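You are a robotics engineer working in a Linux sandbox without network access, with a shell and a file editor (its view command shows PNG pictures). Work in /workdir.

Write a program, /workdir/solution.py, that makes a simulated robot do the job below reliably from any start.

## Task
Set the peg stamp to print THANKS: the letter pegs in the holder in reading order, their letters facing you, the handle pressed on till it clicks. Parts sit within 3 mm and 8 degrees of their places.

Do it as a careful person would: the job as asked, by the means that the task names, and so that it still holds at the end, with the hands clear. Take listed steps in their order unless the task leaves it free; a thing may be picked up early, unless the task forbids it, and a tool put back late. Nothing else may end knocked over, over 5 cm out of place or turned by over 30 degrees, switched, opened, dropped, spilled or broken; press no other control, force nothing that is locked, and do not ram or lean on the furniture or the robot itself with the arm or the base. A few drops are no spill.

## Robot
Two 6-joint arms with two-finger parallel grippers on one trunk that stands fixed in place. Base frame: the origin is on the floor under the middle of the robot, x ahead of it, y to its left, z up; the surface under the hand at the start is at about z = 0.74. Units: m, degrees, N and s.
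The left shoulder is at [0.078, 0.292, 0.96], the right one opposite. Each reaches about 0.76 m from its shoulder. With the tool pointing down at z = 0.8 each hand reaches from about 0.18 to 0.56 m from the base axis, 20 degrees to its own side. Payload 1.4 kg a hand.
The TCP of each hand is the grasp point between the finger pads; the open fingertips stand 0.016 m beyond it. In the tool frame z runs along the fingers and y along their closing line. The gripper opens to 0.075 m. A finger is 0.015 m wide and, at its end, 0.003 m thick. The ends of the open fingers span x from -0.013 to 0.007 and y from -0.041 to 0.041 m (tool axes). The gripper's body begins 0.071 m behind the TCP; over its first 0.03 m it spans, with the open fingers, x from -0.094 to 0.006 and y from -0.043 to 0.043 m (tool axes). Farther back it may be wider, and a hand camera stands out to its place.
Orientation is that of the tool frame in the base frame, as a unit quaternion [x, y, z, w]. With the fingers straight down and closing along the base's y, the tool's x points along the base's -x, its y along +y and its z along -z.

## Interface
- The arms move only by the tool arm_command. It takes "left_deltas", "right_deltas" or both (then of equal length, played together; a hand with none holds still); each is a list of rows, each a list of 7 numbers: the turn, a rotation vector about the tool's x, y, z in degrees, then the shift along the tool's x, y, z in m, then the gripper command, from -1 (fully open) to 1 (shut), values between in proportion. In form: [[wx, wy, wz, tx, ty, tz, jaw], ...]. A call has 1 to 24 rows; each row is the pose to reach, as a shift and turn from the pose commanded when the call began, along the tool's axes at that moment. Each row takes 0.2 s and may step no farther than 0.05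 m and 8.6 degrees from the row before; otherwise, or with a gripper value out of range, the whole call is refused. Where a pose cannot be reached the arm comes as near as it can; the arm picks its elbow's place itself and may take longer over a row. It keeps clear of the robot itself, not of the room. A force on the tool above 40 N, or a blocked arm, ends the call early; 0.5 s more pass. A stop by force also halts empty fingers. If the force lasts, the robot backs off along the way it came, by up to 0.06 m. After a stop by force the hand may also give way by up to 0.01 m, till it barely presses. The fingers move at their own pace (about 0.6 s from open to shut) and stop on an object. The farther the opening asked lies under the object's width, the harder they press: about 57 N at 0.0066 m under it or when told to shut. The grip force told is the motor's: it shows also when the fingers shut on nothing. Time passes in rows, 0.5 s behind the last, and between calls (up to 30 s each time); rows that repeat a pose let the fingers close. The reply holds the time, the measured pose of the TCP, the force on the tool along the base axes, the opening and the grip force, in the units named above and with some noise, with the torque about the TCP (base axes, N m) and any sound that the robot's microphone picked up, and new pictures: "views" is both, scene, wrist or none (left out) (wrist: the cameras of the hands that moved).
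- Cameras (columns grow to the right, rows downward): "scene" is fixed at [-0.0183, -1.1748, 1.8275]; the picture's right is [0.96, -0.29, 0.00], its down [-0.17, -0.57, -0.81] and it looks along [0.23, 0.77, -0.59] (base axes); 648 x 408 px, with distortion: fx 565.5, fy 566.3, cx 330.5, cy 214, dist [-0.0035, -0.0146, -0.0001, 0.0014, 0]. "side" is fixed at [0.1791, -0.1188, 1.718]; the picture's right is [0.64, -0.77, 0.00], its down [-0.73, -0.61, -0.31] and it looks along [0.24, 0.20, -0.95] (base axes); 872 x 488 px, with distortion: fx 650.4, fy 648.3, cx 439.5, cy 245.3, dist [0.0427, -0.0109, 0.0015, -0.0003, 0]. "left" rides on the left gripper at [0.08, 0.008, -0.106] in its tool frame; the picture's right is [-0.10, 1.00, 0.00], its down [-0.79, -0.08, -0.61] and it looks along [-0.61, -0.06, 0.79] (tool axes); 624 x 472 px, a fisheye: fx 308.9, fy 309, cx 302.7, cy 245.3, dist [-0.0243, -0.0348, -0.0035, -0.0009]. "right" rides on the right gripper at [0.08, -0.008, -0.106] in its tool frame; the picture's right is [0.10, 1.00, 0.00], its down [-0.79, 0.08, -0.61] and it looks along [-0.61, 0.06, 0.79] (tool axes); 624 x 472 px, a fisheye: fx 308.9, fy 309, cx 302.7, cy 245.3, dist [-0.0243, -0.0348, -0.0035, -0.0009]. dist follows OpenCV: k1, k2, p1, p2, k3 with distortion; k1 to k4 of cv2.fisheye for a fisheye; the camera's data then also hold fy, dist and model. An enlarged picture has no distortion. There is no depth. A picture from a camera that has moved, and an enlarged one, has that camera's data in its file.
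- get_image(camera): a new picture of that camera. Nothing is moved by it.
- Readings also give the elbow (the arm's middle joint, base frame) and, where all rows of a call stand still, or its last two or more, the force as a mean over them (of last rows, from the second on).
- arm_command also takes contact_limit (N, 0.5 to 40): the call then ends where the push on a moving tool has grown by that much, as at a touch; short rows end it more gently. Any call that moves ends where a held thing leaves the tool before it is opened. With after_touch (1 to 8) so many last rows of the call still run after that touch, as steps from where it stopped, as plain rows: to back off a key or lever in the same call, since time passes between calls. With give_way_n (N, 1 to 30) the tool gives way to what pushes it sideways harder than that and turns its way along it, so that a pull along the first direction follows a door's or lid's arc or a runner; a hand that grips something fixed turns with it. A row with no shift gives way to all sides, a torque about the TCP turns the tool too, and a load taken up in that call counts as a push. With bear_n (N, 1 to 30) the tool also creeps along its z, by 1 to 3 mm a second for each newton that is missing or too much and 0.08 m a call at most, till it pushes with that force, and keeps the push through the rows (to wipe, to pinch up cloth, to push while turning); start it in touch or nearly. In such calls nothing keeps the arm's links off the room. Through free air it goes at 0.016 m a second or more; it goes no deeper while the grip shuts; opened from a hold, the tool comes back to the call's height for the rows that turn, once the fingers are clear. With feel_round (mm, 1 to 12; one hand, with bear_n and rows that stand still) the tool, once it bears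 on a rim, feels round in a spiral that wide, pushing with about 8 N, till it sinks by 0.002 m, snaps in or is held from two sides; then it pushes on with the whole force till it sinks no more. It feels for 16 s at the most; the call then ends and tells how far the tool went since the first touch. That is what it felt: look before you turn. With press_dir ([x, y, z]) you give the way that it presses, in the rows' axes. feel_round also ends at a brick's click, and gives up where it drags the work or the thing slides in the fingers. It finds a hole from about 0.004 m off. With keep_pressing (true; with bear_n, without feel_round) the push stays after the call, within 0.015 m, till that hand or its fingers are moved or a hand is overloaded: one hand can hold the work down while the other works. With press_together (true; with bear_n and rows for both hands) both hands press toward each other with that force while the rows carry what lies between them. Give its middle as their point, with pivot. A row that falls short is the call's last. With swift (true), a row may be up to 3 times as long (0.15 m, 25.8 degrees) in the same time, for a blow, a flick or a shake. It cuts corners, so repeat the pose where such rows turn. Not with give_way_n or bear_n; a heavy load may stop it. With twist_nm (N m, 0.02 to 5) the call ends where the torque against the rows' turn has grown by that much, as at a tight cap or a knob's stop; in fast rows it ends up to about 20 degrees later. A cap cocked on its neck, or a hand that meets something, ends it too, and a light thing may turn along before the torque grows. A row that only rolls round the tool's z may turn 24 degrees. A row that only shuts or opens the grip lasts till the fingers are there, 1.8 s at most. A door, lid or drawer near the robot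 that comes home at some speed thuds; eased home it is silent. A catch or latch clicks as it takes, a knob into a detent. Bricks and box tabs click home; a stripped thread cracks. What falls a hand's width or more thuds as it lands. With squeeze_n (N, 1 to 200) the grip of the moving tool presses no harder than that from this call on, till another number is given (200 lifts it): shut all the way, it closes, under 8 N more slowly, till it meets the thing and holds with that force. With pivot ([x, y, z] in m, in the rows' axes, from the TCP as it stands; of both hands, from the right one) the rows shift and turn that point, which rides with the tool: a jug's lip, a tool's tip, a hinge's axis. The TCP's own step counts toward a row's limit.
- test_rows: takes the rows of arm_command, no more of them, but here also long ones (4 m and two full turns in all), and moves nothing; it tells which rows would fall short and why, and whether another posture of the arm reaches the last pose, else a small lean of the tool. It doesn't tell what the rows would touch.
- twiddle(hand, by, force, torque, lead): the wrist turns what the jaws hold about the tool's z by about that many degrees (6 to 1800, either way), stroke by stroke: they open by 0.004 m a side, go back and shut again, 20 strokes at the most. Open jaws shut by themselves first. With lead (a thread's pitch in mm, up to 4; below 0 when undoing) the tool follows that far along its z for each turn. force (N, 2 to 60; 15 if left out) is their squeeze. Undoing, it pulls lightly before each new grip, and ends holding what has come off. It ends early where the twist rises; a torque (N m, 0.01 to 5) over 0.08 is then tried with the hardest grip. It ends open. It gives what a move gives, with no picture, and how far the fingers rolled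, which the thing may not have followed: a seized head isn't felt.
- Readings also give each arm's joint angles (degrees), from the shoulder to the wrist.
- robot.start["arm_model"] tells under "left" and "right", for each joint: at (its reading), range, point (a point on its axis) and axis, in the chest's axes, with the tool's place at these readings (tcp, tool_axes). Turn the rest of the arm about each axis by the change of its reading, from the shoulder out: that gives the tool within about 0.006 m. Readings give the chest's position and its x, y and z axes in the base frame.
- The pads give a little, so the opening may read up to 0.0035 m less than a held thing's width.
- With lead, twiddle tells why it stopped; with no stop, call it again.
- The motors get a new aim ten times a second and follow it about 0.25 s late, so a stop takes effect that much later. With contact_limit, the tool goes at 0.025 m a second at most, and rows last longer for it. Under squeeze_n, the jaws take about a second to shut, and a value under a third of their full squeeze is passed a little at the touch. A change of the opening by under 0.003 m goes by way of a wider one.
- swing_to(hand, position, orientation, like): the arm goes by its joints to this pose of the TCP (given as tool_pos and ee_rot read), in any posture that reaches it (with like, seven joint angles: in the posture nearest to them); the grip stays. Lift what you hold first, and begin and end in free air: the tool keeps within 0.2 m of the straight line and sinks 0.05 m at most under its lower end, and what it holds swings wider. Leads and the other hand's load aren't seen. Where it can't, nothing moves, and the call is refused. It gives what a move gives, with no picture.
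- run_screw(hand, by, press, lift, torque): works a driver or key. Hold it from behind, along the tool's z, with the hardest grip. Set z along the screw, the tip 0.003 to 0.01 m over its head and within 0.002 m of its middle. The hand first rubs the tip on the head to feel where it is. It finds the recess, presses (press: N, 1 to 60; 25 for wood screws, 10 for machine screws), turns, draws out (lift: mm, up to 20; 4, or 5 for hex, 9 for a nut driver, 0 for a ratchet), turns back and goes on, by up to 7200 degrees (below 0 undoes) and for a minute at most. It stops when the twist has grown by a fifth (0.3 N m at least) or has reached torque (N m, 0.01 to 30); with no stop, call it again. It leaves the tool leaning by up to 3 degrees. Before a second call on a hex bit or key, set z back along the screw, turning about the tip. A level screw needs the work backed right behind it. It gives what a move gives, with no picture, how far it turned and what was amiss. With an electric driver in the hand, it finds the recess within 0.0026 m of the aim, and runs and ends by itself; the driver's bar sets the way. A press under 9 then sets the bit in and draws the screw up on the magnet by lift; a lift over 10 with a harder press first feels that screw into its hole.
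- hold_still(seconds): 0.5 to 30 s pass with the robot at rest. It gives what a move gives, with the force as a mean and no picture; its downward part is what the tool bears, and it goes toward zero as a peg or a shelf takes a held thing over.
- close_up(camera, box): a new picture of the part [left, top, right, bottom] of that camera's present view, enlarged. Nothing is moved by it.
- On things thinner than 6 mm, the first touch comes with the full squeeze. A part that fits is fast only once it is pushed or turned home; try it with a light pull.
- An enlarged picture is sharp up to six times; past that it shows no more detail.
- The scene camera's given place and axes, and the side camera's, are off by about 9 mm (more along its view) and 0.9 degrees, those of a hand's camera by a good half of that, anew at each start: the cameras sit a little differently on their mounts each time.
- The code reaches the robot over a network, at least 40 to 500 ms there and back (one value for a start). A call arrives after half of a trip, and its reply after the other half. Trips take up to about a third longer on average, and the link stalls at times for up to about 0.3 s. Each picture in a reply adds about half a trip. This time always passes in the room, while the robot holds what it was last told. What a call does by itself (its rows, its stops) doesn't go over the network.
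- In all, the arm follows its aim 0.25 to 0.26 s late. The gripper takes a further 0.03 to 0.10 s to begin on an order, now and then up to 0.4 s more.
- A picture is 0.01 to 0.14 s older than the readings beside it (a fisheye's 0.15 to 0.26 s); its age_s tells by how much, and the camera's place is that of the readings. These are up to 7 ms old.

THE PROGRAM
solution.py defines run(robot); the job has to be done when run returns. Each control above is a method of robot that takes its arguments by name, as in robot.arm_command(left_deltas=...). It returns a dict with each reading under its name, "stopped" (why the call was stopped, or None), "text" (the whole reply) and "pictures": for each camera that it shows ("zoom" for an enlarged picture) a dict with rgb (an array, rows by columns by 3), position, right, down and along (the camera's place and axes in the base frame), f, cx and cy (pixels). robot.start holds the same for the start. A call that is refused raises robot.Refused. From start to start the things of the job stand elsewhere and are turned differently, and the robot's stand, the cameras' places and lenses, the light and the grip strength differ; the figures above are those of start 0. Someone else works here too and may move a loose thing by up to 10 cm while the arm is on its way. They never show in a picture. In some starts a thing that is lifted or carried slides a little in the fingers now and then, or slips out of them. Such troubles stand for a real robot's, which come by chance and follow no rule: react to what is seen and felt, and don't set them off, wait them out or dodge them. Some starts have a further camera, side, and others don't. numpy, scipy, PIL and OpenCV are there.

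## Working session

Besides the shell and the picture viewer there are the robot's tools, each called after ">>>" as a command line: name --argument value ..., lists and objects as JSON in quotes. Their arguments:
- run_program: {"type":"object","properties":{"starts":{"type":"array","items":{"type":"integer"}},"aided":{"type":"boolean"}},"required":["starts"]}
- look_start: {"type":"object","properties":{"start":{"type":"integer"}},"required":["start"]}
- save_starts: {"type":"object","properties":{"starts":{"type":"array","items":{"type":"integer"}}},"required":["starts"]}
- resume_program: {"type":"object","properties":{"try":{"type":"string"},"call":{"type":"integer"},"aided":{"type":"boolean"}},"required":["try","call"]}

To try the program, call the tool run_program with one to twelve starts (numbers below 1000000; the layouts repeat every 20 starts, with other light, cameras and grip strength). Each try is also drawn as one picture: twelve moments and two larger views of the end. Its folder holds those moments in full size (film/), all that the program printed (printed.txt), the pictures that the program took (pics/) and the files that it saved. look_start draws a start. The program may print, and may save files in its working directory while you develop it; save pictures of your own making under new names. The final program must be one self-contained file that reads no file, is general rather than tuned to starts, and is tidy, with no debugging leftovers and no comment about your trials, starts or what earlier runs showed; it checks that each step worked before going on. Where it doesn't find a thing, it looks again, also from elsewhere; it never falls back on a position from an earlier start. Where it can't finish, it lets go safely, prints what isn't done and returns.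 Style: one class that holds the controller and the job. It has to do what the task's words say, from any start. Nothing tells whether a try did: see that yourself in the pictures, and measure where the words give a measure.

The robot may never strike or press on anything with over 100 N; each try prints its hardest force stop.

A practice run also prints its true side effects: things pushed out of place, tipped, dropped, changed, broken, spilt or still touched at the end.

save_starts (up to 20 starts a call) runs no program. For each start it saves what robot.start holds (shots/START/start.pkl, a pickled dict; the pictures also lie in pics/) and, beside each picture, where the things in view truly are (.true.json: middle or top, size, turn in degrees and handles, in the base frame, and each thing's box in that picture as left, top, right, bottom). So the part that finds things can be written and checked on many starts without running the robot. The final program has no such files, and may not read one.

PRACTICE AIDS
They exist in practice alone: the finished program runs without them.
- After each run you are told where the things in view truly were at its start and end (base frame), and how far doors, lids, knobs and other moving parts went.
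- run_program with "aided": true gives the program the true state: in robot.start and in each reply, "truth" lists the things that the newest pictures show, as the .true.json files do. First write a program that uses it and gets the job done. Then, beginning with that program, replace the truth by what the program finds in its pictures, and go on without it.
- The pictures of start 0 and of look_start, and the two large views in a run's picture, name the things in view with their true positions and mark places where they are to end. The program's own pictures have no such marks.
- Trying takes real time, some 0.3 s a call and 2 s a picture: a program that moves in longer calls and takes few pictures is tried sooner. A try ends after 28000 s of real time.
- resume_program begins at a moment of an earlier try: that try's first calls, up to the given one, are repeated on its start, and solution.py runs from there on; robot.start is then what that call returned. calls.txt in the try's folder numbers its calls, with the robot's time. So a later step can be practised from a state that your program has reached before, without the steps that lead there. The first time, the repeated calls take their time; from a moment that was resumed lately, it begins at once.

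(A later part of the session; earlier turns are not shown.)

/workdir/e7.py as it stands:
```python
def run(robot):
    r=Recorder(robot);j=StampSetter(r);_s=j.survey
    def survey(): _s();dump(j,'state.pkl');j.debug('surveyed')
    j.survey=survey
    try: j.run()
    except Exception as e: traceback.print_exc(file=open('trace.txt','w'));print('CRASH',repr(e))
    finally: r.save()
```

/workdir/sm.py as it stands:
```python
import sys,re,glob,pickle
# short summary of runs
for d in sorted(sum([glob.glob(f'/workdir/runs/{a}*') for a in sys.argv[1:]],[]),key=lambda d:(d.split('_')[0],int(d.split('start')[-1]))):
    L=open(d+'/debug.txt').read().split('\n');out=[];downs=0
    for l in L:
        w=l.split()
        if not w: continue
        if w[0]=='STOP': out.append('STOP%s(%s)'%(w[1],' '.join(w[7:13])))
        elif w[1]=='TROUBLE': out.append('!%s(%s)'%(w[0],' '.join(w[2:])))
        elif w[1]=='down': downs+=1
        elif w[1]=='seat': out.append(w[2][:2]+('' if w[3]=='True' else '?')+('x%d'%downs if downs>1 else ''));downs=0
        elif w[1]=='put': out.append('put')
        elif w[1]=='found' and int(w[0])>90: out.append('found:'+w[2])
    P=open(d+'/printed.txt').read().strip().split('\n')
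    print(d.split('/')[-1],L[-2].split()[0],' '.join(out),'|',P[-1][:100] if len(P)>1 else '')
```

>>> run_program --starts '[42,21,23,29,30,32,35,37,38,39]' --aided true

```text
start 42: the program ran to its end; ended at 274 s after 112 calls; force stops 0; side effects: none; picture: runs/019_start42/film.png
truly, at the start (base frame, m): letter peg middle [0.402, 0.178, 0.761], turned 75.0 degrees; letter peg middle [0.552, -0.339, 0.761], turned -154.0 degrees; letter peg middle [0.466, -0.324, 0.748], turned 58.0 degrees; letter peg middle [0.266, -0.13, 0.761], turned 157.0 degrees; letter peg middle [0.325, -0.003, 0.761], turned 128.0 degrees; letter peg middle [0.336, -0.108, 0.761], turned 127.0 degrees; stamp handle middle [0.557, 0.07, 0.753], turned 51.0 degrees; letter rack middle [0.425, 0.1, 0.75], turned -90.0 degrees; dispenser rod middle [0.522, -0.541, 0.766], turned -57.0 degrees; peg holder middle [0.425, -0.085, 0.758], turned -90.0 degrees; pink postal box right inner wall middle [0.373, 0.318, 0.741], turned to 0.0 degrees (shut 90.0, open 0.0); pink postal box right wall top middle [0.373, 0.344, 0.741], turned to 0.0 degrees (shut 90.0, open 0.0); rod rest middle [0.55, -0.545, 0.753], turned -90.0 degrees; pink postal box right front ear middle [0.297, 0.374, 0.741], turned to -0.0 degrees (shut 90.0, open 0.0); pink postal box right outer wall middle [0.373, 0.37, 0.741], turned to 0.0 degrees (shut 90.0, open 0.0); letter rack middle [0.496, -0.265, 0.75], turned -78.0 degrees
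truly, at the end (base frame, m): letter peg middle [0.426, -0.035, 0.767], turned -89.0 degrees; letter peg middle [0.552, -0.339, 0.761], turned -154.0 degrees; letter peg middle [0.466, -0.324, 0.748], turned 58.0 degrees; letter peg middle [0.266, -0.13, 0.761], turned 157.0 degrees; letter peg middle [0.325, -0.003, 0.761], turned 128.0 degrees; letter peg middle [0.336, -0.108, 0.761], turned 127.0 degrees; stamp handle middle [0.557, 0.07, 0.753], turned 51.0 degrees; pink postal box front wall middle [0.296, 0.485, 0.741], turned to 0.0 degrees (shut 90.0, open 0.0); pink postal box right front ear middle [0.297, 0.374, 0.741], turned to -0.0 degrees (shut 90.0, open 0.0); pink postal box middle [0.373, 0.485, 0.741], turned -90.0 degrees; pink postal box right outer wall middle [0.373, 0.37, 0.741], turned to 0.0 degrees (shut 90.0, open 0.0); pink postal box right wall top middle [0.373, 0.344, 0.741], turned to 0.0 degrees (shut 90.0, open 0.0); pink postal box left front ear middle [0.297, 0.596, 0.741], turned to -0.0 degrees (shut 90.0, open 0.0); pink postal box right inner wall middle [0.373, 0.318, 0.741], turned to 0.0 degrees (shut 90.0, open 0.0); pink postal box left outer wall middle [0.373, 0.6, 0.741], turned to 0.0 degrees (shut 90.0, open 0.0); pink postal box back wall middle [0.451, 0.485, 0.741], turned to -0.0 degrees (shut 90.0, open 0.0)
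truly, parts that move: pink postal box right inner wall turns from 90 (shut) to 0 (open) degrees: 0 at the start, 0 to 0 on the way, 0 at the end; pink postal box right wall top turns from 90 (shut) to 0 (open) degrees: 0 at the start, 0 to 0 on the way, 0 at the end; pink postal box right front ear turns from 90 (shut) to 0 (open) degrees: -0 at the start, -0 to -0 on the way, -0 at the end; pink postal box right outer wall turns from 90 (shut) to 0 (open) degrees: 0 at the start, 0 to 0 on the way, 0 at the end; pink postal box right back ear turns from 90 (shut) to 0 (open) degrees: 0 at the start, 0 to 0 on the way, 0 at the end; pink postal box front wall turns from 90 (shut) to 0 (open) degrees: 0 at the start, 0 to 0 on the way, 0 at the end; pink postal box left front ear turns from 90 (shut) to 0 (open) degrees: -0 at the start, -0 to -0 on the way, -0 at the end; pink postal box left outer wall turns from 90 (shut) to 0 (open) degrees: 0 at the start, 0 to 0 on the way, 0 at the end
CRASH AttributeError("'float' object has no attribute 'astype'")

start 21: the program ran to its end; ended at 759 s after 325 calls; force stops 0; side effects: post box leaflet was pushed out of place; peg stamp leaflet is still touched; peg rack a is still touched; picture: runs/019_start21/film.png
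truly, at the start (base frame, m): letter peg middle [0.322, -0.054, 0.761], turned 19.0 degrees; letter peg middle [0.506, -0.116, 0.761], turned 58.0 degrees; letter peg middle [0.49, 0.139, 0.761], turned -40.0 degrees; letter peg middle [0.277, 0.328, 0.761], turned -68.0 degrees; letter peg middle [0.257, 0.122, 0.761], turned -13.0 degrees; letter peg middle [0.257, -0.09, 0.761], turned 45.0 degrees; stamp handle middle [0.462, 0.021, 0.79], turned -99.0 degrees; letter rack middle [0.375, 0.25, 0.75], turned -90.0 degrees; letter rack middle [0.375, -0.12, 0.75], turned -90.0 degrees; peg holder middle [0.375, 0.065, 0.758], turned -90.0 degrees; pink postal box right inner wall middle [0.323, 0.468, 0.741], turned to 0.0 degrees (shut 90.0, open 0.0); handle rest middle [0.462, 0.021, 0.749], turned -99.0 degrees; pink postal box right wall top middle [0.323, 0.494, 0.741], turned to 0.0 degrees (shut 90.0, open 0.0); pink postal box right outer wall middle [0.323, 0.52, 0.741], turned to 0.0 degrees (shut 90.0, open 0.0); pink postal box right back ear middle [0.399, 0.524, 0.741], turned to 0.0 degrees (shut 90.0, open 0.0); pink postal box right front ear middle [0.247, 0.524, 0.741], turned to -0.0 degrees (shut 90.0, open 0.0)
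truly, at the end (base frame, m): letter peg middle [0.376, 0.114, 0.767], turned -91.0 degrees; letter peg middle [0.376, 0.095, 0.767], turned -90.0 degrees; letter peg middle [0.376, 0.075, 0.767], turned -91.0 degrees; letter peg middle [0.268, 0.332, 0.748], turned -68.0 degrees; letter peg middle [0.235, 0.128, 0.748], turned -83.0 degrees; letter peg middle [0.257, -0.09, 0.761], turned 45.0 degrees; stamp handle middle [0.462, 0.021, 0.79], turned -99.0 degrees; letter rack middle [0.359, 0.268, 0.75], turned -88.0 degrees; pink postal box right inner wall middle [0.33, 0.486, 0.741], turned to -0.0 degrees (shut 90.0, open 0.0); pink postal box right wall top middle [0.323, 0.511, 0.741], turned to -0.0 degrees (shut 90.0, open 0.0); leaflet middle [0.541, 0.494, 0.879], turned -123.0 degrees; pink postal box right outer wall middle [0.315, 0.536, 0.741], turned to 0.0 degrees (shut 90.0, open 0.0); pink postal box right back ear middle [0.387, 0.561, 0.741], turned to 0.0 degrees (shut 90.0, open 0.0); pink postal box right front ear middle [0.241, 0.517, 0.741], turned to 0.0 degrees (shut 90.0, open 0.0); peg holder middle [0.375, 0.065, 0.758], turned -90.0 degrees; pink postal box right lid wing middle [0.46, 0.596, 0.741], turned to 0.0 degrees (shut 90.0, open 0.0)
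truly, parts that move: pink postal box right inner wall turns from 90 (shut) to 0 (open) degrees: 0 at the start, 0 to 0 on the way, -0 at the end; pink postal box right wall top turns from 90 (shut) to 0 (open) degrees: 0 at the start, 0 to 0 on the way, -0 at the end; pink postal box right outer wall turns from 90 (shut) to 0 (open) degrees: 0 at the start, 0 to 0 on the way, 0 at the end; pink postal box right back ear turns from 90 (shut) to 0 (open) degrees: 0 at the start, 0 to 0 on the way, 0 at the end; pink postal box right front ear turns from 90 (shut) to 0 (open) degrees: -0 at the start, -0 to -0 on the way, 0 at the end; pink postal box right lid wing turns from 90 (shut) to 0 (open) degrees: 0 at the start, 0 to 0 on the way, 0 at the end; pink postal box front wall turns from 90 (shut) to 0 (open) degrees: 0 at the start, 0 to 0 on the way, 0 at the end
CRASH AttributeError("'float' object has no attribute 'astype'")

start 23: the program ran to its end; ended at 731 s after 406 calls; force stops 0; side effects: none; picture: runs/019_start23/film.png
truly, at the start (base frame, m): letter peg middle [0.315, 0.063, 0.761], turned -92.0 degrees; letter peg middle [0.385, 0.063, 0.761], turned 45.0 degrees; letter peg middle [0.63, 0.055, 0.761], turned 31.0 degrees; letter peg middle [0.428, 0.076, 0.761], turned 156.0 degrees; letter peg middle [0.337, 0.189, 0.761], turned -3.0 degrees; letter peg middle [0.636, 0.177, 0.761], turned 132.0 degrees; stamp handle middle [0.475, -0.185, 0.756], turned -13.0 degrees; peg holder middle [0.475, 0.065, 0.758], turned -90.0 degrees; letter rack middle [0.475, 0.25, 0.75], turned -90.0 degrees; letter rack middle [0.505, -0.132, 0.75], turned -99.0 degrees; handle rest middle [0.575, 0.065, 0.749], turned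 -90.0 degrees; pink postal box right inner wall middle [0.423, 0.468, 0.741], turned to 0.0 degrees (shut 90.0, open 0.0); pink postal box right wall top middle [0.423, 0.494, 0.741], turned to 0.0 degrees (shut 90.0, open 0.0); pink postal box right front ear middle [0.347, 0.524, 0.741], turned to -0.0 degrees (shut 90.0, open 0.0)
truly, at the end (base frame, m): letter peg middle [0.475, 0.114, 0.767], turned -90.0 degrees; letter peg middle [0.475, 0.095, 0.767], turned -90.0 degrees; letter peg middle [0.475, 0.075, 0.767], turned -90.0 degrees; letter peg middle [0.475, 0.055, 0.767], turned -90.0 degrees; letter peg middle [0.475, 0.035, 0.767], turned -89.0 degrees; letter peg middle [0.475, 0.015, 0.767], turned -89.0 degrees; stamp handle middle [0.475, 0.065, 0.8], turned 90.0 degrees; pink postal box right front ear middle [0.347, 0.524, 0.741], turned to -0.0 degrees (shut 90.0, open 0.0); pink postal box right inner wall middle [0.423, 0.468, 0.741], turned to 0.0 degrees (shut 90.0, open 0.0); pink postal box right wall top middle [0.423, 0.494, 0.741], turned to 0.0 degrees (shut 90.0, open 0.0); pink postal box right outer wall middle [0.423, 0.52, 0.741], turned to 0.0 degrees (shut 90.0, open 0.0); pink postal box front wall middle [0.346, 0.635, 0.741], turned to 0.0 degrees (shut 90.0, open 0.0); pink postal box middle [0.423, 0.635, 0.741], turned -90.0 degrees; pink postal box right back ear middle [0.499, 0.524, 0.741], turned to 0.0 degrees (shut 90.0, open 0.0); letter rack middle [0.475, 0.25, 0.75], turned -90.0 degrees; dispenser rod middle [0.572, -0.391, 0.766], turned -57.0 degrees
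truly, parts that move: pink postal box right inner wall turns from 90 (shut) to 0 (open) degrees: 0 at the start, 0 to 0 on the way, 0 at the end; pink postal box right wall top turns from 90 (shut) to 0 (open) degrees: 0 at the start, 0 to 0 on the way, 0 at the end; pink postal box right front ear turns from 90 (shut) to 0 (open) degrees: -0 at the start, -0 to -0 on the way, -0 at the end; pink postal box right back ear turns from 90 (shut) to 0 (open) degrees: 0 at the start, 0 to 0 on the way, 0 at the end; pink postal box right outer wall turns from 90 (shut) to 0 (open) degrees: 0 at the start, 0 to 0 on the way, 0 at the end; pink postal box front wall turns from 90 (shut) to 0 (open) degrees: 0 at the start, 0 to 0 on the way, 0 at the end; pink postal box right lid wing turns from 90 (shut) to 0 (open) degrees: 0 at the start, 0 to 0 on the way, 0 at the end
The stamp is set to THANKS.

start 29: the program ran to its end; ended at 882 s after 426 calls; force stops 1, the hardest at 40 N; side effects: peg holder tipped; picture: runs/019_start29/film.png
truly, at the start (base frame, m): letter peg middle [0.397, 0.32, 0.761], turned -113.0 degrees; letter peg middle [0.306, -0.051, 0.761], turned 77.0 degrees; letter peg middle [0.534, 0.044, 0.761], turned -25.0 degrees; letter peg middle [0.274, 0.057, 0.761], turned 139.0 degrees; letter peg middle [0.269, -0.021, 0.761], turned -83.0 degrees; letter peg middle [0.337, 0.321, 0.761], turned -20.0 degrees; stamp handle middle [0.497, -0.193, 0.753], turned 87.0 degrees; letter rack middle [0.375, 0.2, 0.75], turned -90.0 degrees; letter rack middle [0.375, -0.17, 0.75], turned -90.0 degrees; peg holder middle [0.375, 0.015, 0.758], turned -90.0 degrees; handle rest middle [0.475, 0.015, 0.749], turned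 -90.0 degrees; pink postal box right inner wall middle [0.323, 0.418, 0.741], turned to 0.0 degrees (shut 90.0, open 0.0); pink postal box right wall top middle [0.323, 0.444, 0.741], turned to 0.0 degrees (shut 90.0, open 0.0); pink postal box right outer wall middle [0.323, 0.47, 0.741], turned to 0.0 degrees (shut 90.0, open 0.0); pink postal box right back ear middle [0.399, 0.474, 0.741], turned to 0.0 degrees (shut 90.0, open 0.0); pink postal box right front ear middle [0.247, 0.474, 0.741], turned to -0.0 degrees (shut 90.0, open 0.0)
truly, at the end (base frame, m): letter peg middle [0.384, 0.065, 0.763], turned -91.0 degrees; letter peg middle [0.384, 0.045, 0.762], turned -91.0 degrees; letter peg middle [0.384, 0.025, 0.762], turned -90.0 degrees; letter peg middle [0.384, 0.005, 0.762], turned -91.0 degrees; letter peg middle [0.383, -0.015, 0.762], turned -91.0 degrees; letter peg middle [0.383, -0.034, 0.763], turned -91.0 degrees; stamp handle middle [0.3, -0.066, 0.753], turned -79.0 degrees; pink postal box right front ear middle [0.247, 0.474, 0.741], turned to -0.0 degrees (shut 90.0, open 0.0); pink postal box right wall top middle [0.323, 0.444, 0.741], turned to 0.0 degrees (shut 90.0, open 0.0); pink postal box right inner wall middle [0.323, 0.418, 0.741], turned to 0.0 degrees (shut 90.0, open 0.0); pink postal box right outer wall middle [0.323, 0.47, 0.741], turned to 0.0 degrees (shut 90.0, open 0.0); pink postal box front wall middle [0.246, 0.585, 0.741], turned to 0.0 degrees (shut 90.0, open 0.0); pink postal box right back ear middle [0.399, 0.474, 0.741], turned to 0.0 degrees (shut 90.0, open 0.0); pink postal box middle [0.323, 0.585, 0.741], turned -90.0 degrees; dispenser rod middle [0.472, -0.441, 0.766], turned -57.0 degrees;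 pink postal box back wall middle [0.4, 0.585, 0.741], turned to -0.0 degrees (shut 90.0, open 0.0)
truly, parts that move: pink postal box right inner wall turns from 90 (shut) to 0 (open) degrees: 0 at the start, 0 to 0 on the way, 0 at the end; pink postal box right wall top turns from 90 (shut) to 0 (open) degrees: 0 at the start, 0 to 0 on the way, 0 at the end; pink postal box right outer wall turns from 90 (shut) to 0 (open) degrees: 0 at the start, 0 to 0 on the way, 0 at the end; pink postal box right back ear turns from 90 (shut) to 0 (open) degrees: 0 at the start, 0 to 0 on the way, 0 at the end; pink postal box right front ear turns from 90 (shut) to 0 (open) degrees: -0 at the start, -0 to -0 on the way, -0 at the end; pink postal box front wall turns from 90 (shut) to 0 (open) degrees: 0 at the start, 0 to 0 on the way, 0 at the end; pink postal box back wall turns from 90 (shut) to 0 (open) degrees: -0 at the start, -0 to -0 on the way, -0 at the end; pink postal box right lid wing turns from 90 (shut) to 0 (open) degrees: 0 at the start, 0 to 0 on the way, 0 at the end
Not done: handle not in place.

start 30: the program ran to its end; ended at 677 s after 338 calls; force stops 1, the hardest at 40 N; side effects: peg holder tipped; picture: runs/019_start30/film.png
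truly, at the start (base frame, m): letter peg middle [0.264, 0.229, 0.761], turned -16.0 degrees; letter peg middle [0.556, -0.163, 0.761], turned 157.0 degrees; letter peg middle [0.351, 0.057, 0.761], turned -8.0 degrees; letter peg middle [0.361, 0.358, 0.761], turned -54.0 degrees; letter peg middle [0.467, 0.188, 0.761], turned -13.0 degrees; letter peg middle [0.35, 0.178, 0.761], turned -148.0 degrees; stamp handle middle [0.487, -0.012, 0.753], turned -69.0 degrees; letter rack middle [0.425, 0.25, 0.75], turned -90.0 degrees; peg holder middle [0.425, 0.065, 0.758], turned -90.0 degrees; dispenser rod middle [0.522, -0.391, 0.766], turned -57.0 degrees; pink postal box right inner wall middle [0.373, 0.468, 0.741], turned to 0.0 degrees (shut 90.0, open 0.0); rod rest middle [0.55, -0.395, 0.753], turned -90.0 degrees; pink postal box right wall top middle [0.373, 0.494, 0.741], turned to 0.0 degrees (shut 90.0, open 0.0); rod knob middle [0.576, -0.436, 0.764], turned 87.0 degrees; handle rest middle [0.525, 0.065, 0.749], turned -90.0 degrees; pink postal box right front ear middle [0.297, 0.524, 0.741], turned to -0.0 degrees (shut 90.0, open 0.0)
truly, at the end (base frame, m): letter peg middle [0.386, 0.1, 0.759], turned -47.0 degrees; letter peg middle [0.402, 0.088, 0.76], turned -46.0 degrees; letter peg middle [0.368, 0.069, 0.748], turned -83.0 degrees; letter peg middle [0.384, 0.048, 0.748], turned -89.0 degrees; letter peg middle [0.444, 0.046, 0.759], turned -45.0 degrees; letter peg middle [0.345, 0.176, 0.748], turned -134.0 degrees; stamp handle middle [0.514, -0.014, 0.753], turned -62.0 degrees; pink postal box right front ear middle [0.297, 0.524, 0.741], turned to -0.0 degrees (shut 90.0, open 0.0); pink postal box right inner wall middle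 [0.373, 0.468, 0.741], turned to 0.0 degrees (shut 90.0, open 0.0); pink postal box right wall top middle [0.373, 0.494, 0.741], turned to 0.0 degrees (shut 90.0, open 0.0); pink postal box right outer wall middle [0.373, 0.52, 0.741], turned to 0.0 degrees (shut 90.0, open 0.0); pink postal box front wall middle [0.296, 0.635, 0.741], turned to 0.0 degrees (shut 90.0, open 0.0); pink postal box right back ear middle [0.449, 0.524, 0.741], turned to 0.0 degrees (shut 90.0, open 0.0); pink postal box middle [0.373, 0.635, 0.741], turned -90.0 degrees; letter rack middle [0.425, 0.251, 0.75], turned -90.0 degrees; dispenser rod middle [0.522, -0.391, 0.766], turned -57.0 degrees
truly, parts that move: pink postal box right inner wall turns from 90 (shut) to 0 (open) degrees: 0 at the start, 0 to 0 on the way, 0 at the end; pink postal box right wall top turns from 90 (shut) to 0 (open) degrees: 0 at the start, 0 to 0 on the way, 0 at the end; pink postal box right front ear turns from 90 (shut) to 0 (open) degrees: -0 at the start, -0 to -0 on the way, -0 at the end; pink postal box right outer wall turns from 90 (shut) to 0 (open) degrees: 0 at the start, 0 to 0 on the way, 0 at the end; pink postal box right back ear turns from 90 (shut) to 0 (open) degrees: 0 at the start, 0 to 0 on the way, 0 at the end; pink postal box front wall turns from 90 (shut) to 0 (open) degrees: 0 at the start, 0 to 0 on the way, 0 at the end; pink postal box right lid wing turns from 90 (shut) to 0 (open) degrees: 0 at the start, 0 to 0 on the way, 0 at the end; pink postal box back wall turns from 90 (shut) to 0 (open) degrees: -0 at the start, -0 to -0 on the way, -0 at the end
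Not done: S, handle not in place.

start 32: the program ran to its end; ended at 659 s after 386 calls; force stops 0; side effects: none; picture: runs/019_start32/film.png
truly, at the start (base frame, m): letter peg middle [0.566, -0.1, 0.761], turned 54.0 degrees; letter peg middle [0.333, -0.059, 0.761], turned -26.0 degrees; letter peg middle [0.459, -0.056, 0.761], turned -53.0 degrees; letter peg middle [0.573, 0.13, 0.761], turned 173.0 degrees; letter peg middle [0.521, -0.082, 0.761], turned 52.0 degrees; letter peg middle [0.468, 0.059, 0.761], turned 171.0 degrees; stamp handle middle [0.311, 0.109, 0.753], turned 67.0 degrees; letter rack middle [0.425, -0.12, 0.75], turned -90.0 degrees; peg holder middle [0.425, 0.065, 0.758], turned -90.0 degrees; letter rack middle [0.425, 0.25, 0.75], turned -90.0 degrees; handle rest middle [0.525, 0.065, 0.749], turned -90.0 degrees; dispenser rod middle [0.522, -0.391, 0.766], turned -57.0 degrees; rod rest middle [0.55, -0.395, 0.753], turned -90.0 degrees; rod knob middle [0.576, -0.436, 0.764], turned 87.0 degrees; pink postal box right inner wall middle [0.373, 0.468, 0.741], turned to 0.0 degrees (shut 90.0, open 0.0); leaflet middle [0.718, 0.073, 0.873], turned -89.0 degrees
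truly, at the end (base frame, m): letter peg middle [0.426, 0.115, 0.767], turned -90.0 degrees; letter peg middle [0.426, 0.094, 0.767], turned -91.0 degrees; letter peg middle [0.425, 0.075, 0.767], turned -89.0 degrees; letter peg middle [0.426, 0.055, 0.767], turned -90.0 degrees; letter peg middle [0.426, 0.035, 0.767], turned -90.0 degrees; letter peg middle [0.425, 0.015, 0.767], turned -90.0 degrees; stamp handle middle [0.426, 0.065, 0.8], turned 90.0 degrees; pink postal box right front ear middle [0.297, 0.524, 0.741], turned to -0.0 degrees (shut 90.0, open 0.0); pink postal box right inner wall middle [0.373, 0.468, 0.741], turned to 0.0 degrees (shut 90.0, open 0.0); pink postal box right wall top middle [0.373, 0.494, 0.741], turned to 0.0 degrees (shut 90.0, open 0.0); pink postal box right outer wall middle [0.373, 0.52, 0.741], turned to 0.0 degrees (shut 90.0, open 0.0); pink postal box front wall middle [0.296, 0.635, 0.741], turned to 0.0 degrees (shut 90.0, open 0.0); pink postal box right back ear middle [0.449, 0.524, 0.741], turned to 0.0 degrees (shut 90.0, open 0.0); pink postal box middle [0.373, 0.635, 0.741], turned -90.0 degrees; letter rack middle [0.425, 0.25, 0.75], turned -90.0 degrees; dispenser rod middle [0.522, -0.391, 0.766], turned -57.0 degrees
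truly, parts that move: pink postal box right inner wall turns from 90 (shut) to 0 (open) degrees: 0 at the start, 0 to 0 on the way, 0 at the end; pink postal box right wall top turns from 90 (shut) to 0 (open) degrees: 0 at the start, 0 to 0 on the way, 0 at the end; pink postal box right outer wall turns from 90 (shut) to 0 (open) degrees: 0 at the start, 0 to 0 on the way, 0 at the end; pink postal box right front ear turns from 90 (shut) to 0 (open) degrees: -0 at the start, -0 to -0 on the way, -0 at the end; pink postal box front wall turns from 90 (shut) to 0 (open) degrees: 0 at the start, 0 to 0 on the way, 0 at the end; pink postal box right back ear turns from 90 (shut) to 0 (open) degrees: 0 at the start, 0 to 0 on the way, 0 at the end
The stamp is set to THANKS.

start 35: the program ran to its end; ended at 667 s after 329 calls; force stops 0; side effects: none; picture: runs/019_start35/film.png
truly, at the start (base frame, m): letter peg middle [0.32, 0.103, 0.761], turned -11.0 degrees; letter peg middle [0.297, 0.189, 0.761], turned -112.0 degrees; letter peg middle [0.563, -0.035, 0.761], turned -10.0 degrees; letter peg middle [0.301, 0.313, 0.761], turned -65.0 degrees; letter peg middle [0.283, -0.17, 0.761], turned 79.0 degrees; letter peg middle [0.418, 0.353, 0.761], turned 97.0 degrees; stamp handle middle [0.52, 0.089, 0.79], turned -100.0 degrees; peg holder middle [0.425, 0.065, 0.758], turned -90.0 degrees; letter rack middle [0.425, 0.25, 0.75], turned -90.0 degrees; letter rack middle [0.425, -0.12, 0.75], turned -90.0 degrees; handle rest middle [0.52, 0.089, 0.749], turned -100.0 degrees; dispenser rod middle [0.522, -0.391, 0.766], turned -57.0 degrees; leaflet middle [0.699, 0.05, 0.873], turned -86.0 degrees; pink postal box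 right inner wall middle [0.373, 0.468, 0.741], turned to 0.0 degrees (shut 90.0, open 0.0); rod rest middle [0.55, -0.395, 0.753], turned -90.0 degrees; pink postal box right wall top middle [0.373, 0.494, 0.741], turned to 0.0 degrees (shut 90.0, open 0.0)
truly, at the end (base frame, m): letter peg middle [0.425, 0.115, 0.767], turned -90.0 degrees; letter peg middle [0.425, 0.095, 0.767], turned -90.0 degrees; letter peg middle [0.425, 0.075, 0.767], turned -91.0 degrees; letter peg middle [0.425, 0.056, 0.767], turned -90.0 degrees; letter peg middle [0.425, 0.036, 0.767], turned -90.0 degrees; letter peg middle [0.425, 0.016, 0.767], turned -90.0 degrees; stamp handle middle [0.425, 0.065, 0.8], turned -90.0 degrees; pink postal box right front ear middle [0.297, 0.524, 0.741], turned to -0.0 degrees (shut 90.0, open 0.0); pink postal box right inner wall middle [0.373, 0.468, 0.741], turned to 0.0 degrees (shut 90.0, open 0.0); pink postal box right wall top middle [0.373, 0.494, 0.741], turned to 0.0 degrees (shut 90.0, open 0.0); pink postal box right outer wall middle [0.373, 0.52, 0.741], turned to 0.0 degrees (shut 90.0, open 0.0); pink postal box front wall middle [0.296, 0.635, 0.741], turned to 0.0 degrees (shut 90.0, open 0.0); pink postal box right back ear middle [0.449, 0.524, 0.741], turned to 0.0 degrees (shut 90.0, open 0.0); pink postal box middle [0.373, 0.635, 0.741], turned -90.0 degrees; letter rack middle [0.425, 0.25, 0.75], turned -90.0 degrees; dispenser rod middle [0.522, -0.391, 0.766], turned -57.0 degrees
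truly, parts that move: pink postal box right inner wall turns from 90 (shut) to 0 (open) degrees: 0 at the start, 0 to 0 on the way, 0 at the end; pink postal box right wall top turns from 90 (shut) to 0 (open) degrees: 0 at the start, 0 to 0 on the way, 0 at the end; pink postal box right back ear turns from 90 (shut) to 0 (open) degrees: 0 at the start, 0 to 0 on the way, 0 at the end; pink postal box right front ear turns from 90 (shut) to 0 (open) degrees: -0 at the start, -0 to -0 on the way, -0 at the end; pink postal box right outer wall turns from 90 (shut) to 0 (open) degrees: 0 at the start, 0 to 0 on the way, 0 at the end; pink postal box front wall turns from 90 (shut) to 0 (open) degrees: 0 at the start, 0 to 0 on the way, 0 at the end; pink postal box right lid wing turns from 90 (shut) to 0 (open) degrees: 0 at the start, 0 to 0 on the way, 0 at the end; pink postal box back wall turns from 90 (shut) to 0 (open) degrees: -0 at the start, -0 to -0 on the way, -0 at the end
The stamp is set to THANKS.

start 37: the program ran to its end; ended at 878 s after 341 calls; force stops 0; side effects: none; picture: runs/019_start37/film.png
truly, at the start (base frame, m): letter peg middle [0.395, 0.296, 0.761], turned -92.0 degrees; letter peg middle [0.577, -0.129, 0.761], turned -66.0 degrees; letter peg middle [0.32, -0.08, 0.761], turned -5.0 degrees; letter peg middle [0.362, -0.005, 0.761], turned 155.0 degrees; letter peg middle [0.336, 0.117, 0.761], turned 163.0 degrees; letter peg middle [0.556, 0.132, 0.761], turned 97.0 degrees; stamp handle middle [0.547, 0.264, 0.753], turned 125.0 degrees; letter rack middle [0.425, 0.2, 0.75], turned -90.0 degrees; dispenser rod middle [0.522, -0.441, 0.766], turned -57.0 degrees; pink postal box right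 inner wall middle [0.373, 0.418, 0.741], turned to 0.0 degrees (shut 90.0, open 0.0); peg holder middle [0.425, 0.015, 0.758], turned -90.0 degrees; pink postal box right wall top middle [0.373, 0.444, 0.741], turned to 0.0 degrees (shut 90.0, open 0.0); rod rest middle [0.55, -0.445, 0.753], turned -90.0 degrees; letter rack middle [0.425, -0.17, 0.75], turned -90.0 degrees; pink postal box right outer wall middle [0.373, 0.47, 0.741], turned to 0.0 degrees (shut 90.0, open 0.0); pink postal box right front ear middle [0.297, 0.474, 0.741], turned to -0.0 degrees (shut 90.0, open 0.0)
truly, at the end (base frame, m): letter peg middle [0.421, 0.048, 0.752], turned -85.0 degrees; letter peg middle [0.577, -0.129, 0.761], turned -66.0 degrees; letter peg middle [0.32, -0.08, 0.761], turned -5.0 degrees; letter peg middle [0.362, -0.005, 0.761], turned 155.0 degrees; letter peg middle [0.336, 0.117, 0.761], turned 163.0 degrees; letter peg middle [0.556, 0.132, 0.761], turned 97.0 degrees; stamp handle middle [0.547, 0.264, 0.753], turned 125.0 degrees; pink postal box right front ear middle [0.297, 0.474, 0.741], turned to -0.0 degrees (shut 90.0, open 0.0); pink postal box right wall top middle [0.373, 0.444, 0.741], turned to 0.0 degrees (shut 90.0, open 0.0); pink postal box right outer wall middle [0.373, 0.47, 0.741], turned to 0.0 degrees (shut 90.0, open 0.0); pink postal box right inner wall middle [0.373, 0.418, 0.741], turned to 0.0 degrees (shut 90.0, open 0.0); pink postal box front wall middle [0.296, 0.585, 0.741], turned to 0.0 degrees (shut 90.0, open 0.0); pink postal box middle [0.373, 0.585, 0.741], turned -90.0 degrees; pink postal box right back ear middle [0.449, 0.474, 0.741], turned to 0.0 degrees (shut 90.0, open 0.0); pink postal box back wall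 middle [0.45, 0.585, 0.741], turned to -0.0 degrees (shut 90.0, open 0.0); dispenser rod middle [0.522, -0.441, 0.766], turned -57.0 degrees
truly, parts that move: pink postal box right inner wall turns from 90 (shut) to 0 (open) degrees: 0 at the start, 0 to 0 on the way, 0 at the end; pink postal box right wall top turns from 90 (shut) to 0 (open) degrees: 0 at the start, 0 to 0 on the way, 0 at the end; pink postal box right outer wall turns from 90 (shut) to 0 (open) degrees: 0 at the start, 0 to 0 on the way, 0 at the end; pink postal box right front ear turns from 90 (shut) to 0 (open) degrees: -0 at the start, -0 to -0 on the way, -0 at the end; pink postal box right back ear turns from 90 (shut) to 0 (open) degrees: 0 at the start, 0 to 0 on the way, 0 at the end; pink postal box front wall turns from 90 (shut) to 0 (open) degrees: 0 at the start, 0 to 0 on the way, 0 at the end; pink postal box back wall turns from 90 (shut) to 0 (open) degrees: -0 at the start, -0 to -0 on the way, -0 at the end; pink postal box right lid wing turns from 90 (shut) to 0 (open) degrees: 0 at the start, 0 to 0 on the way, 0 at the end
Not done: T, H, A, N, K, S, handle not in place.

start 38: the program ran to its end; ended at 350 s after 133 calls; force stops 0; side effects: none; picture: runs/019_start38/film.png
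truly, at the start (base frame, m): letter peg middle [0.435, 0.045, 0.761], turned 62.0 degrees; letter peg middle [0.647, -0.211, 0.761], turned -156.0 degrees; letter peg middle [0.44, 0.004, 0.761], turned -134.0 degrees; letter peg middle [0.385, 0.115, 0.761], turned 32.0 degrees; letter peg middle [0.385, -0.068, 0.761], turned 116.0 degrees; letter peg middle [0.453, -0.043, 0.761], turned 176.0 degrees; stamp handle middle [0.577, -0.111, 0.764], turned 10.0 degrees; letter rack middle [0.525, 0.15, 0.75], turned -90.0 degrees; peg holder middle [0.525, -0.034, 0.758], turned -90.0 degrees; letter rack middle [0.525, -0.22, 0.75], turned -90.0 degrees; pink postal box right inner wall middle [0.473, 0.368, 0.741], turned to 0.0 degrees (shut 90.0, open 0.0); pink postal box right front ear middle [0.397, 0.424, 0.741], turned to -0.0 degrees (shut 90.0, open 0.0); pink postal box right wall top middle [0.473, 0.394, 0.741], turned to 0.0 degrees (shut 90.0, open 0.0); handle rest middle [0.625, -0.035, 0.749], turned -90.0 degrees; pink postal box right outer wall middle [0.473, 0.42, 0.741], turned to 0.0 degrees (shut 90.0, open 0.0)
truly, at the end (base frame, m): letter peg middle [0.352, 0.114, 0.748], turned 24.0 degrees; letter peg middle [0.647, -0.211, 0.761], turned -156.0 degrees; letter peg middle [0.44, 0.004, 0.761], turned -134.0 degrees; letter peg middle [0.352, 0.158, 0.748], turned 12.0 degrees; letter peg middle [0.385, -0.068, 0.761], turned 116.0 degrees; letter peg middle [0.453, -0.043, 0.761], turned 176.0 degrees; stamp handle middle [0.577, -0.111, 0.764], turned 10.0 degrees; pink postal box right front ear middle [0.397, 0.424, 0.741], turned to -0.0 degrees (shut 90.0, open 0.0); pink postal box front wall middle [0.396, 0.535,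 0.741], turned to 0.0 degrees (shut 90.0, open 0.0); pink postal box right outer wall middle [0.473, 0.42, 0.741], turned to 0.0 degrees (shut 90.0, open 0.0); pink postal box right wall top middle [0.473, 0.394, 0.741], turned to 0.0 degrees (shut 90.0, open 0.0); pink postal box left front ear middle [0.397, 0.646, 0.741], turned to -0.0 degrees (shut 90.0, open 0.0); pink postal box middle [0.473, 0.535, 0.741], turned -90.0 degrees; pink postal box right inner wall middle [0.473, 0.368, 0.741], turned to 0.0 degrees (shut 90.0, open 0.0); pink postal box left outer wall middle [0.473, 0.65, 0.741], turned to 0.0 degrees (shut 90.0, open 0.0); pink postal box right back ear middle [0.549, 0.424, 0.741], turned to 0.0 degrees (shut 90.0, open 0.0)
truly, parts that move: pink postal box right inner wall turns from 90 (shut) to 0 (open) degrees: 0 at the start, 0 to 0 on the way, 0 at the end; pink postal box right front ear turns from 90 (shut) to 0 (open) degrees: -0 at the start, -0 to -0 on the way, -0 at the end; pink postal box right wall top turns from 90 (shut) to 0 (open) degrees: 0 at the start, 0 to 0 on the way, 0 at the end; pink postal box right outer wall turns from 90 (shut) to 0 (open) degrees: 0 at the start, 0 to 0 on the way, 0 at the end; pink postal box right back ear turns from 90 (shut) to 0 (open) degrees: 0 at the start, 0 to 0 on the way, 0 at the end; pink postal box front wall turns from 90 (shut) to 0 (open) degrees: 0 at the start, 0 to 0 on the way, 0 at the end; pink postal box left front ear turns from 90 (shut) to 0 (open) degrees: -0 at the start, -0 to -0 on the way, -0 at the end; pink postal box left outer wall turns from 90 (shut) to 0 (open) degrees: 0 at the start, 0 to 0 on the way, 0 at the end
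Not done: T, H, A, N, K, S, handle not in place.

start 39: the program ran to its end; ended at 574 s after 312 calls; force stops 0; side effects: none; picture: runs/019_start39/film.png
truly, at the start (base frame, m): letter peg middle [0.461, 0.14, 0.761], turned -40.0 degrees; letter peg middle [0.221, -0.089, 0.761], turned -177.0 degrees; letter peg middle [0.423, 0.039, 0.761], turned 72.0 degrees; letter peg middle [0.425, 0.29, 0.761], turned -16.0 degrees; letter peg middle [0.28, -0.087, 0.761], turned 153.0 degrees; letter peg middle [0.426, -0.015, 0.761], turned 12.0 degrees; stamp handle middle [0.291, 0.042, 0.753], turned -72.0 degrees; letter rack middle [0.375, -0.17, 0.75], turned -90.0 degrees; peg holder middle [0.375, 0.015, 0.758], turned -90.0 degrees; letter rack middle [0.375, 0.2, 0.75], turned -90.0 degrees; handle rest middle [0.475, 0.015, 0.749], turned -90.0 degrees; dispenser rod middle [0.472, -0.441, 0.766], turned -57.0 degrees; pink postal box right inner wall middle [0.323, 0.418, 0.741], turned to 0.0 degrees (shut 90.0, open 0.0); pink postal box right wall top middle [0.323, 0.444, 0.741], turned to 0.0 degrees (shut 90.0, open 0.0); leaflet middle [0.658, 0.052, 0.873], turned -88.0 degrees; pink postal box right outer wall middle [0.323, 0.47, 0.741], turned to 0.0 degrees (shut 90.0, open 0.0)
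truly, at the end (base frame, m): letter peg middle [0.375, 0.065, 0.767], turned -90.0 degrees; letter peg middle [0.375, 0.045, 0.767], turned -90.0 degrees; letter peg middle [0.375, 0.026, 0.767], turned -90.0 degrees; letter peg middle [0.375, 0.006, 0.767], turned -90.0 degrees; letter peg middle [0.375, -0.014, 0.767], turned -90.0 degrees; letter peg middle [0.375, -0.034, 0.767], turned -90.0 degrees; stamp handle middle [0.375, 0.015, 0.8], turned 90.0 degrees; pink postal box right front ear middle [0.247, 0.474, 0.741], turned to -0.0 degrees (shut 90.0, open 0.0); pink postal box right wall top middle [0.323, 0.444, 0.741], turned to 0.0 degrees (shut 90.0, open 0.0); pink postal box right inner wall middle [0.323, 0.418, 0.741], turned to 0.0 degrees (shut 90.0, open 0.0); pink postal box right outer wall middle [0.323, 0.47, 0.741], turned to 0.0 degrees (shut 90.0, open 0.0); pink postal box front wall middle [0.246, 0.585, 0.741], turned to 0.0 degrees (shut 90.0, open 0.0); pink postal box right back ear middle [0.399, 0.474, 0.741], turned to 0.0 degrees (shut 90.0, open 0.0); pink postal box middle [0.323, 0.585, 0.741], turned -90.0 degrees; dispenser rod middle [0.472, -0.441, 0.766], turned -57.0 degrees; pink postal box back wall middle [0.401, 0.585, 0.741], turned to -0.0 degrees (shut 90.0, open 0.0)
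truly, parts that move: pink postal box right inner wall turns from 90 (shut) to 0 (open) degrees: 0 at the start, 0 to 0 on the way, 0 at the end; pink postal box right wall top turns from 90 (shut) to 0 (open) degrees: 0 at the start, 0 to 0 on the way, 0 at the end; pink postal box right outer wall turns from 90 (shut) to 0 (open) degrees: 0 at the start, 0 to 0 on the way, 0 at the end; pink postal box right front ear turns from 90 (shut) to 0 (open) degrees: -0 at the start, -0 to -0 on the way, -0 at the end; pink postal box front wall turns from 90 (shut) to 0 (open) degrees: 0 at the start, 0 to 0 on the way, 0 at the end; pink postal box right back ear turns from 90 (shut) to 0 (open) degrees: 0 at the start, 0 to 0 on the way, 0 at the end; pink postal box back wall turns from 90 (shut) to 0 (open) degrees: -0 at the start, -0 to -0 on the way, -0 at the end; pink postal box right lid wing turns from 90 (shut) to 0 (open) degrees: 0 at the start, 0 to 0 on the way, 0 at the end
The stamp is set to THANKS.
```

```bash
cd /workdir && ls && wc -l p/*.py dev.py e7.py && python sm.py 019
```

```text
bundle.py
cache.py
cam.py
col.py
dev.py
e1.py
e10.py
e2.py
e3.py
e4.py
e5.py
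e6.py
e7.py
e8.py
e9.py
ed.py
kin.py
lay.py
models.py
mont.py
p
pics
pnp0.py
rp.py
runs
shots
sm.py
solution.py
src
start0
t1.py
t10.py
t11.py
t12.py
t13.py
t14.py
t15.py
t16.py
t17.py
t18.py
t19.py
t2.py
t20.py
t21.py
t22.py
t23.py
t24.py
t25.py
t26.py
t27.py
t28.py
t29.py
t3.py
t30.py
t31.py
t32.py
t33.py
t34.py
t4.py
t5.py
t6.py
t7.py
t8.py
t9.py
v
  170 p/a_geometry.py
  213 p/b_shapes.py
  293 p/c_vision.py
  408 p/d_robot.py
  101 p/e_find.py
   80 p/f_plan.py
  262 p/g_handle.py
   89 p/h_job.py
   28 dev.py
    7 e7.py
 1651 total
019_start21 324 T put H Ax2 !197(the fingers did not close well on N) !219(N could not be measured) !228(the arm was stopped on its way) !229(the arm was stopped on its way) found:N !247(the arm was stopped on its way) !263(the arm was stopped on its way) !277(no free way) !287(the arm was stopped on its way) !302(the arm was stopped on its way) !304(the arm was stopped on its way) !306(the arm was stopped on its way) !308(the arm was stopped on its way) !310(the arm was stopped on its way) !311(N could not be measured) !312(no free way) !313(no free way) !315(no free way) !316(no free way) !317(no free way) !318(no free way) !319(no free way) !320(no free way) !321(no free way) !322(no free way) !323(no free way) !324(no free way) | 
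019_start23 405 T Hx2 put A !229(N does not go in) Nx5 Kx2 put !331(a pose is out of reach) T H A N K S put ha | 
019_start29 424 T put H A N K S T H A N K S STOP290(hand): the held thing left the) !290(handle has left the fingers) found:handle put STOP339(hand): the held thing left the) !339(handle has left the fingers) found:handle STOP357(hand): the force on the tool) !357(the arm was stopped on its way) !366(the arm was stopped on its way) !368(the arm was stopped on its way) !379(the arm was stopped on its way) !382(the arm was stopped on its way) !384(the arm was stopped on its way) !385(the arm was stopped on its way) !386(the arm was stopped on its way) !386(handle could not be measured) found:handle !400(the arm was stopped on its way) !407(the arm was stopped on its way) !416(the arm was stopped on its way) !424(the arm was stopped on its way) | 
019_start30 329 T H A N Kx2 !216(the arm was stopped on its way) !232(the fingers did not close well on S) !254(S could not be measured) found:S !271(the arm was stopped on its way) !272(the arm was stopped on its way) !281(the arm was stopped on its way) !282(the arm was stopped on its way) !291(the arm was stopped on its way) !293(a move was refused: row 2 steps farther than a row can; nothing moved) STOP294(hand): the force on the tool) STOP300(hand): the arm was blocked (hand) !300(the arm was stopped on its way) STOP308(hand): the arm was blocked (forearm) !308(the arm was stopped on its way) !318(S is not as it was) !329(a pose is out of reach) | 
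019_start32 385 put T H Ax2 put N put K S T H A N K S put ha | 
019_start35 327 T H A Nx2 put K S T H A N K? S !280(the word is not set right) T H A N K S ha | 
019_start37 338 T? !92(T is not home) T? !122(T is not home) !139(T could not be measured) found:T !172(T could not be measured) found:T !204(the fingers did not close well on T) !224(T could not be measured) found:T !252(T could not be measured) found:T !283(T could not be measured) found:T !311(T could not be measured) found:T !338(T could not be measured) | 
019_start38 127 !104(T does not go in) !107(the arm was stopped on its way) !110(the arm was stopped on its way) !112(the arm was stopped on its way) !114(the arm was stopped on its way) !116(the arm was stopped on its way) !119(the arm was stopped on its way) !121(the arm was stopped on its way) !123(the arm was stopped on its way) !125(the arm was stopped on its way) !126(the arm was stopped on its way) !127(the arm was stopped on its way) | 
019_start39 311 Tx2 H A N K Sx2 T H A N K S put ha | 
019_start42 112 Tx2 !97(the arm was stopped on its way) !98(the arm was stopped on its way) !99(the arm was stopped on its way) !100(the arm was stopped on its way) !100(H could not be measured) !101(the arm was stopped on its way) !102(the arm was stopped on its way) !103(the arm was stopped on its way) !104(the arm was stopped on its way) !105(the arm was stopped on its way) !106(the arm was stopped on its way) !107(the arm was stopped on its way) !108(the arm was stopped on its way) !109(the arm was stopped on its way) !110(the arm was stopped on its way) !111(the arm was stopped on its way) !112(the arm was stopped on its way) | 
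```

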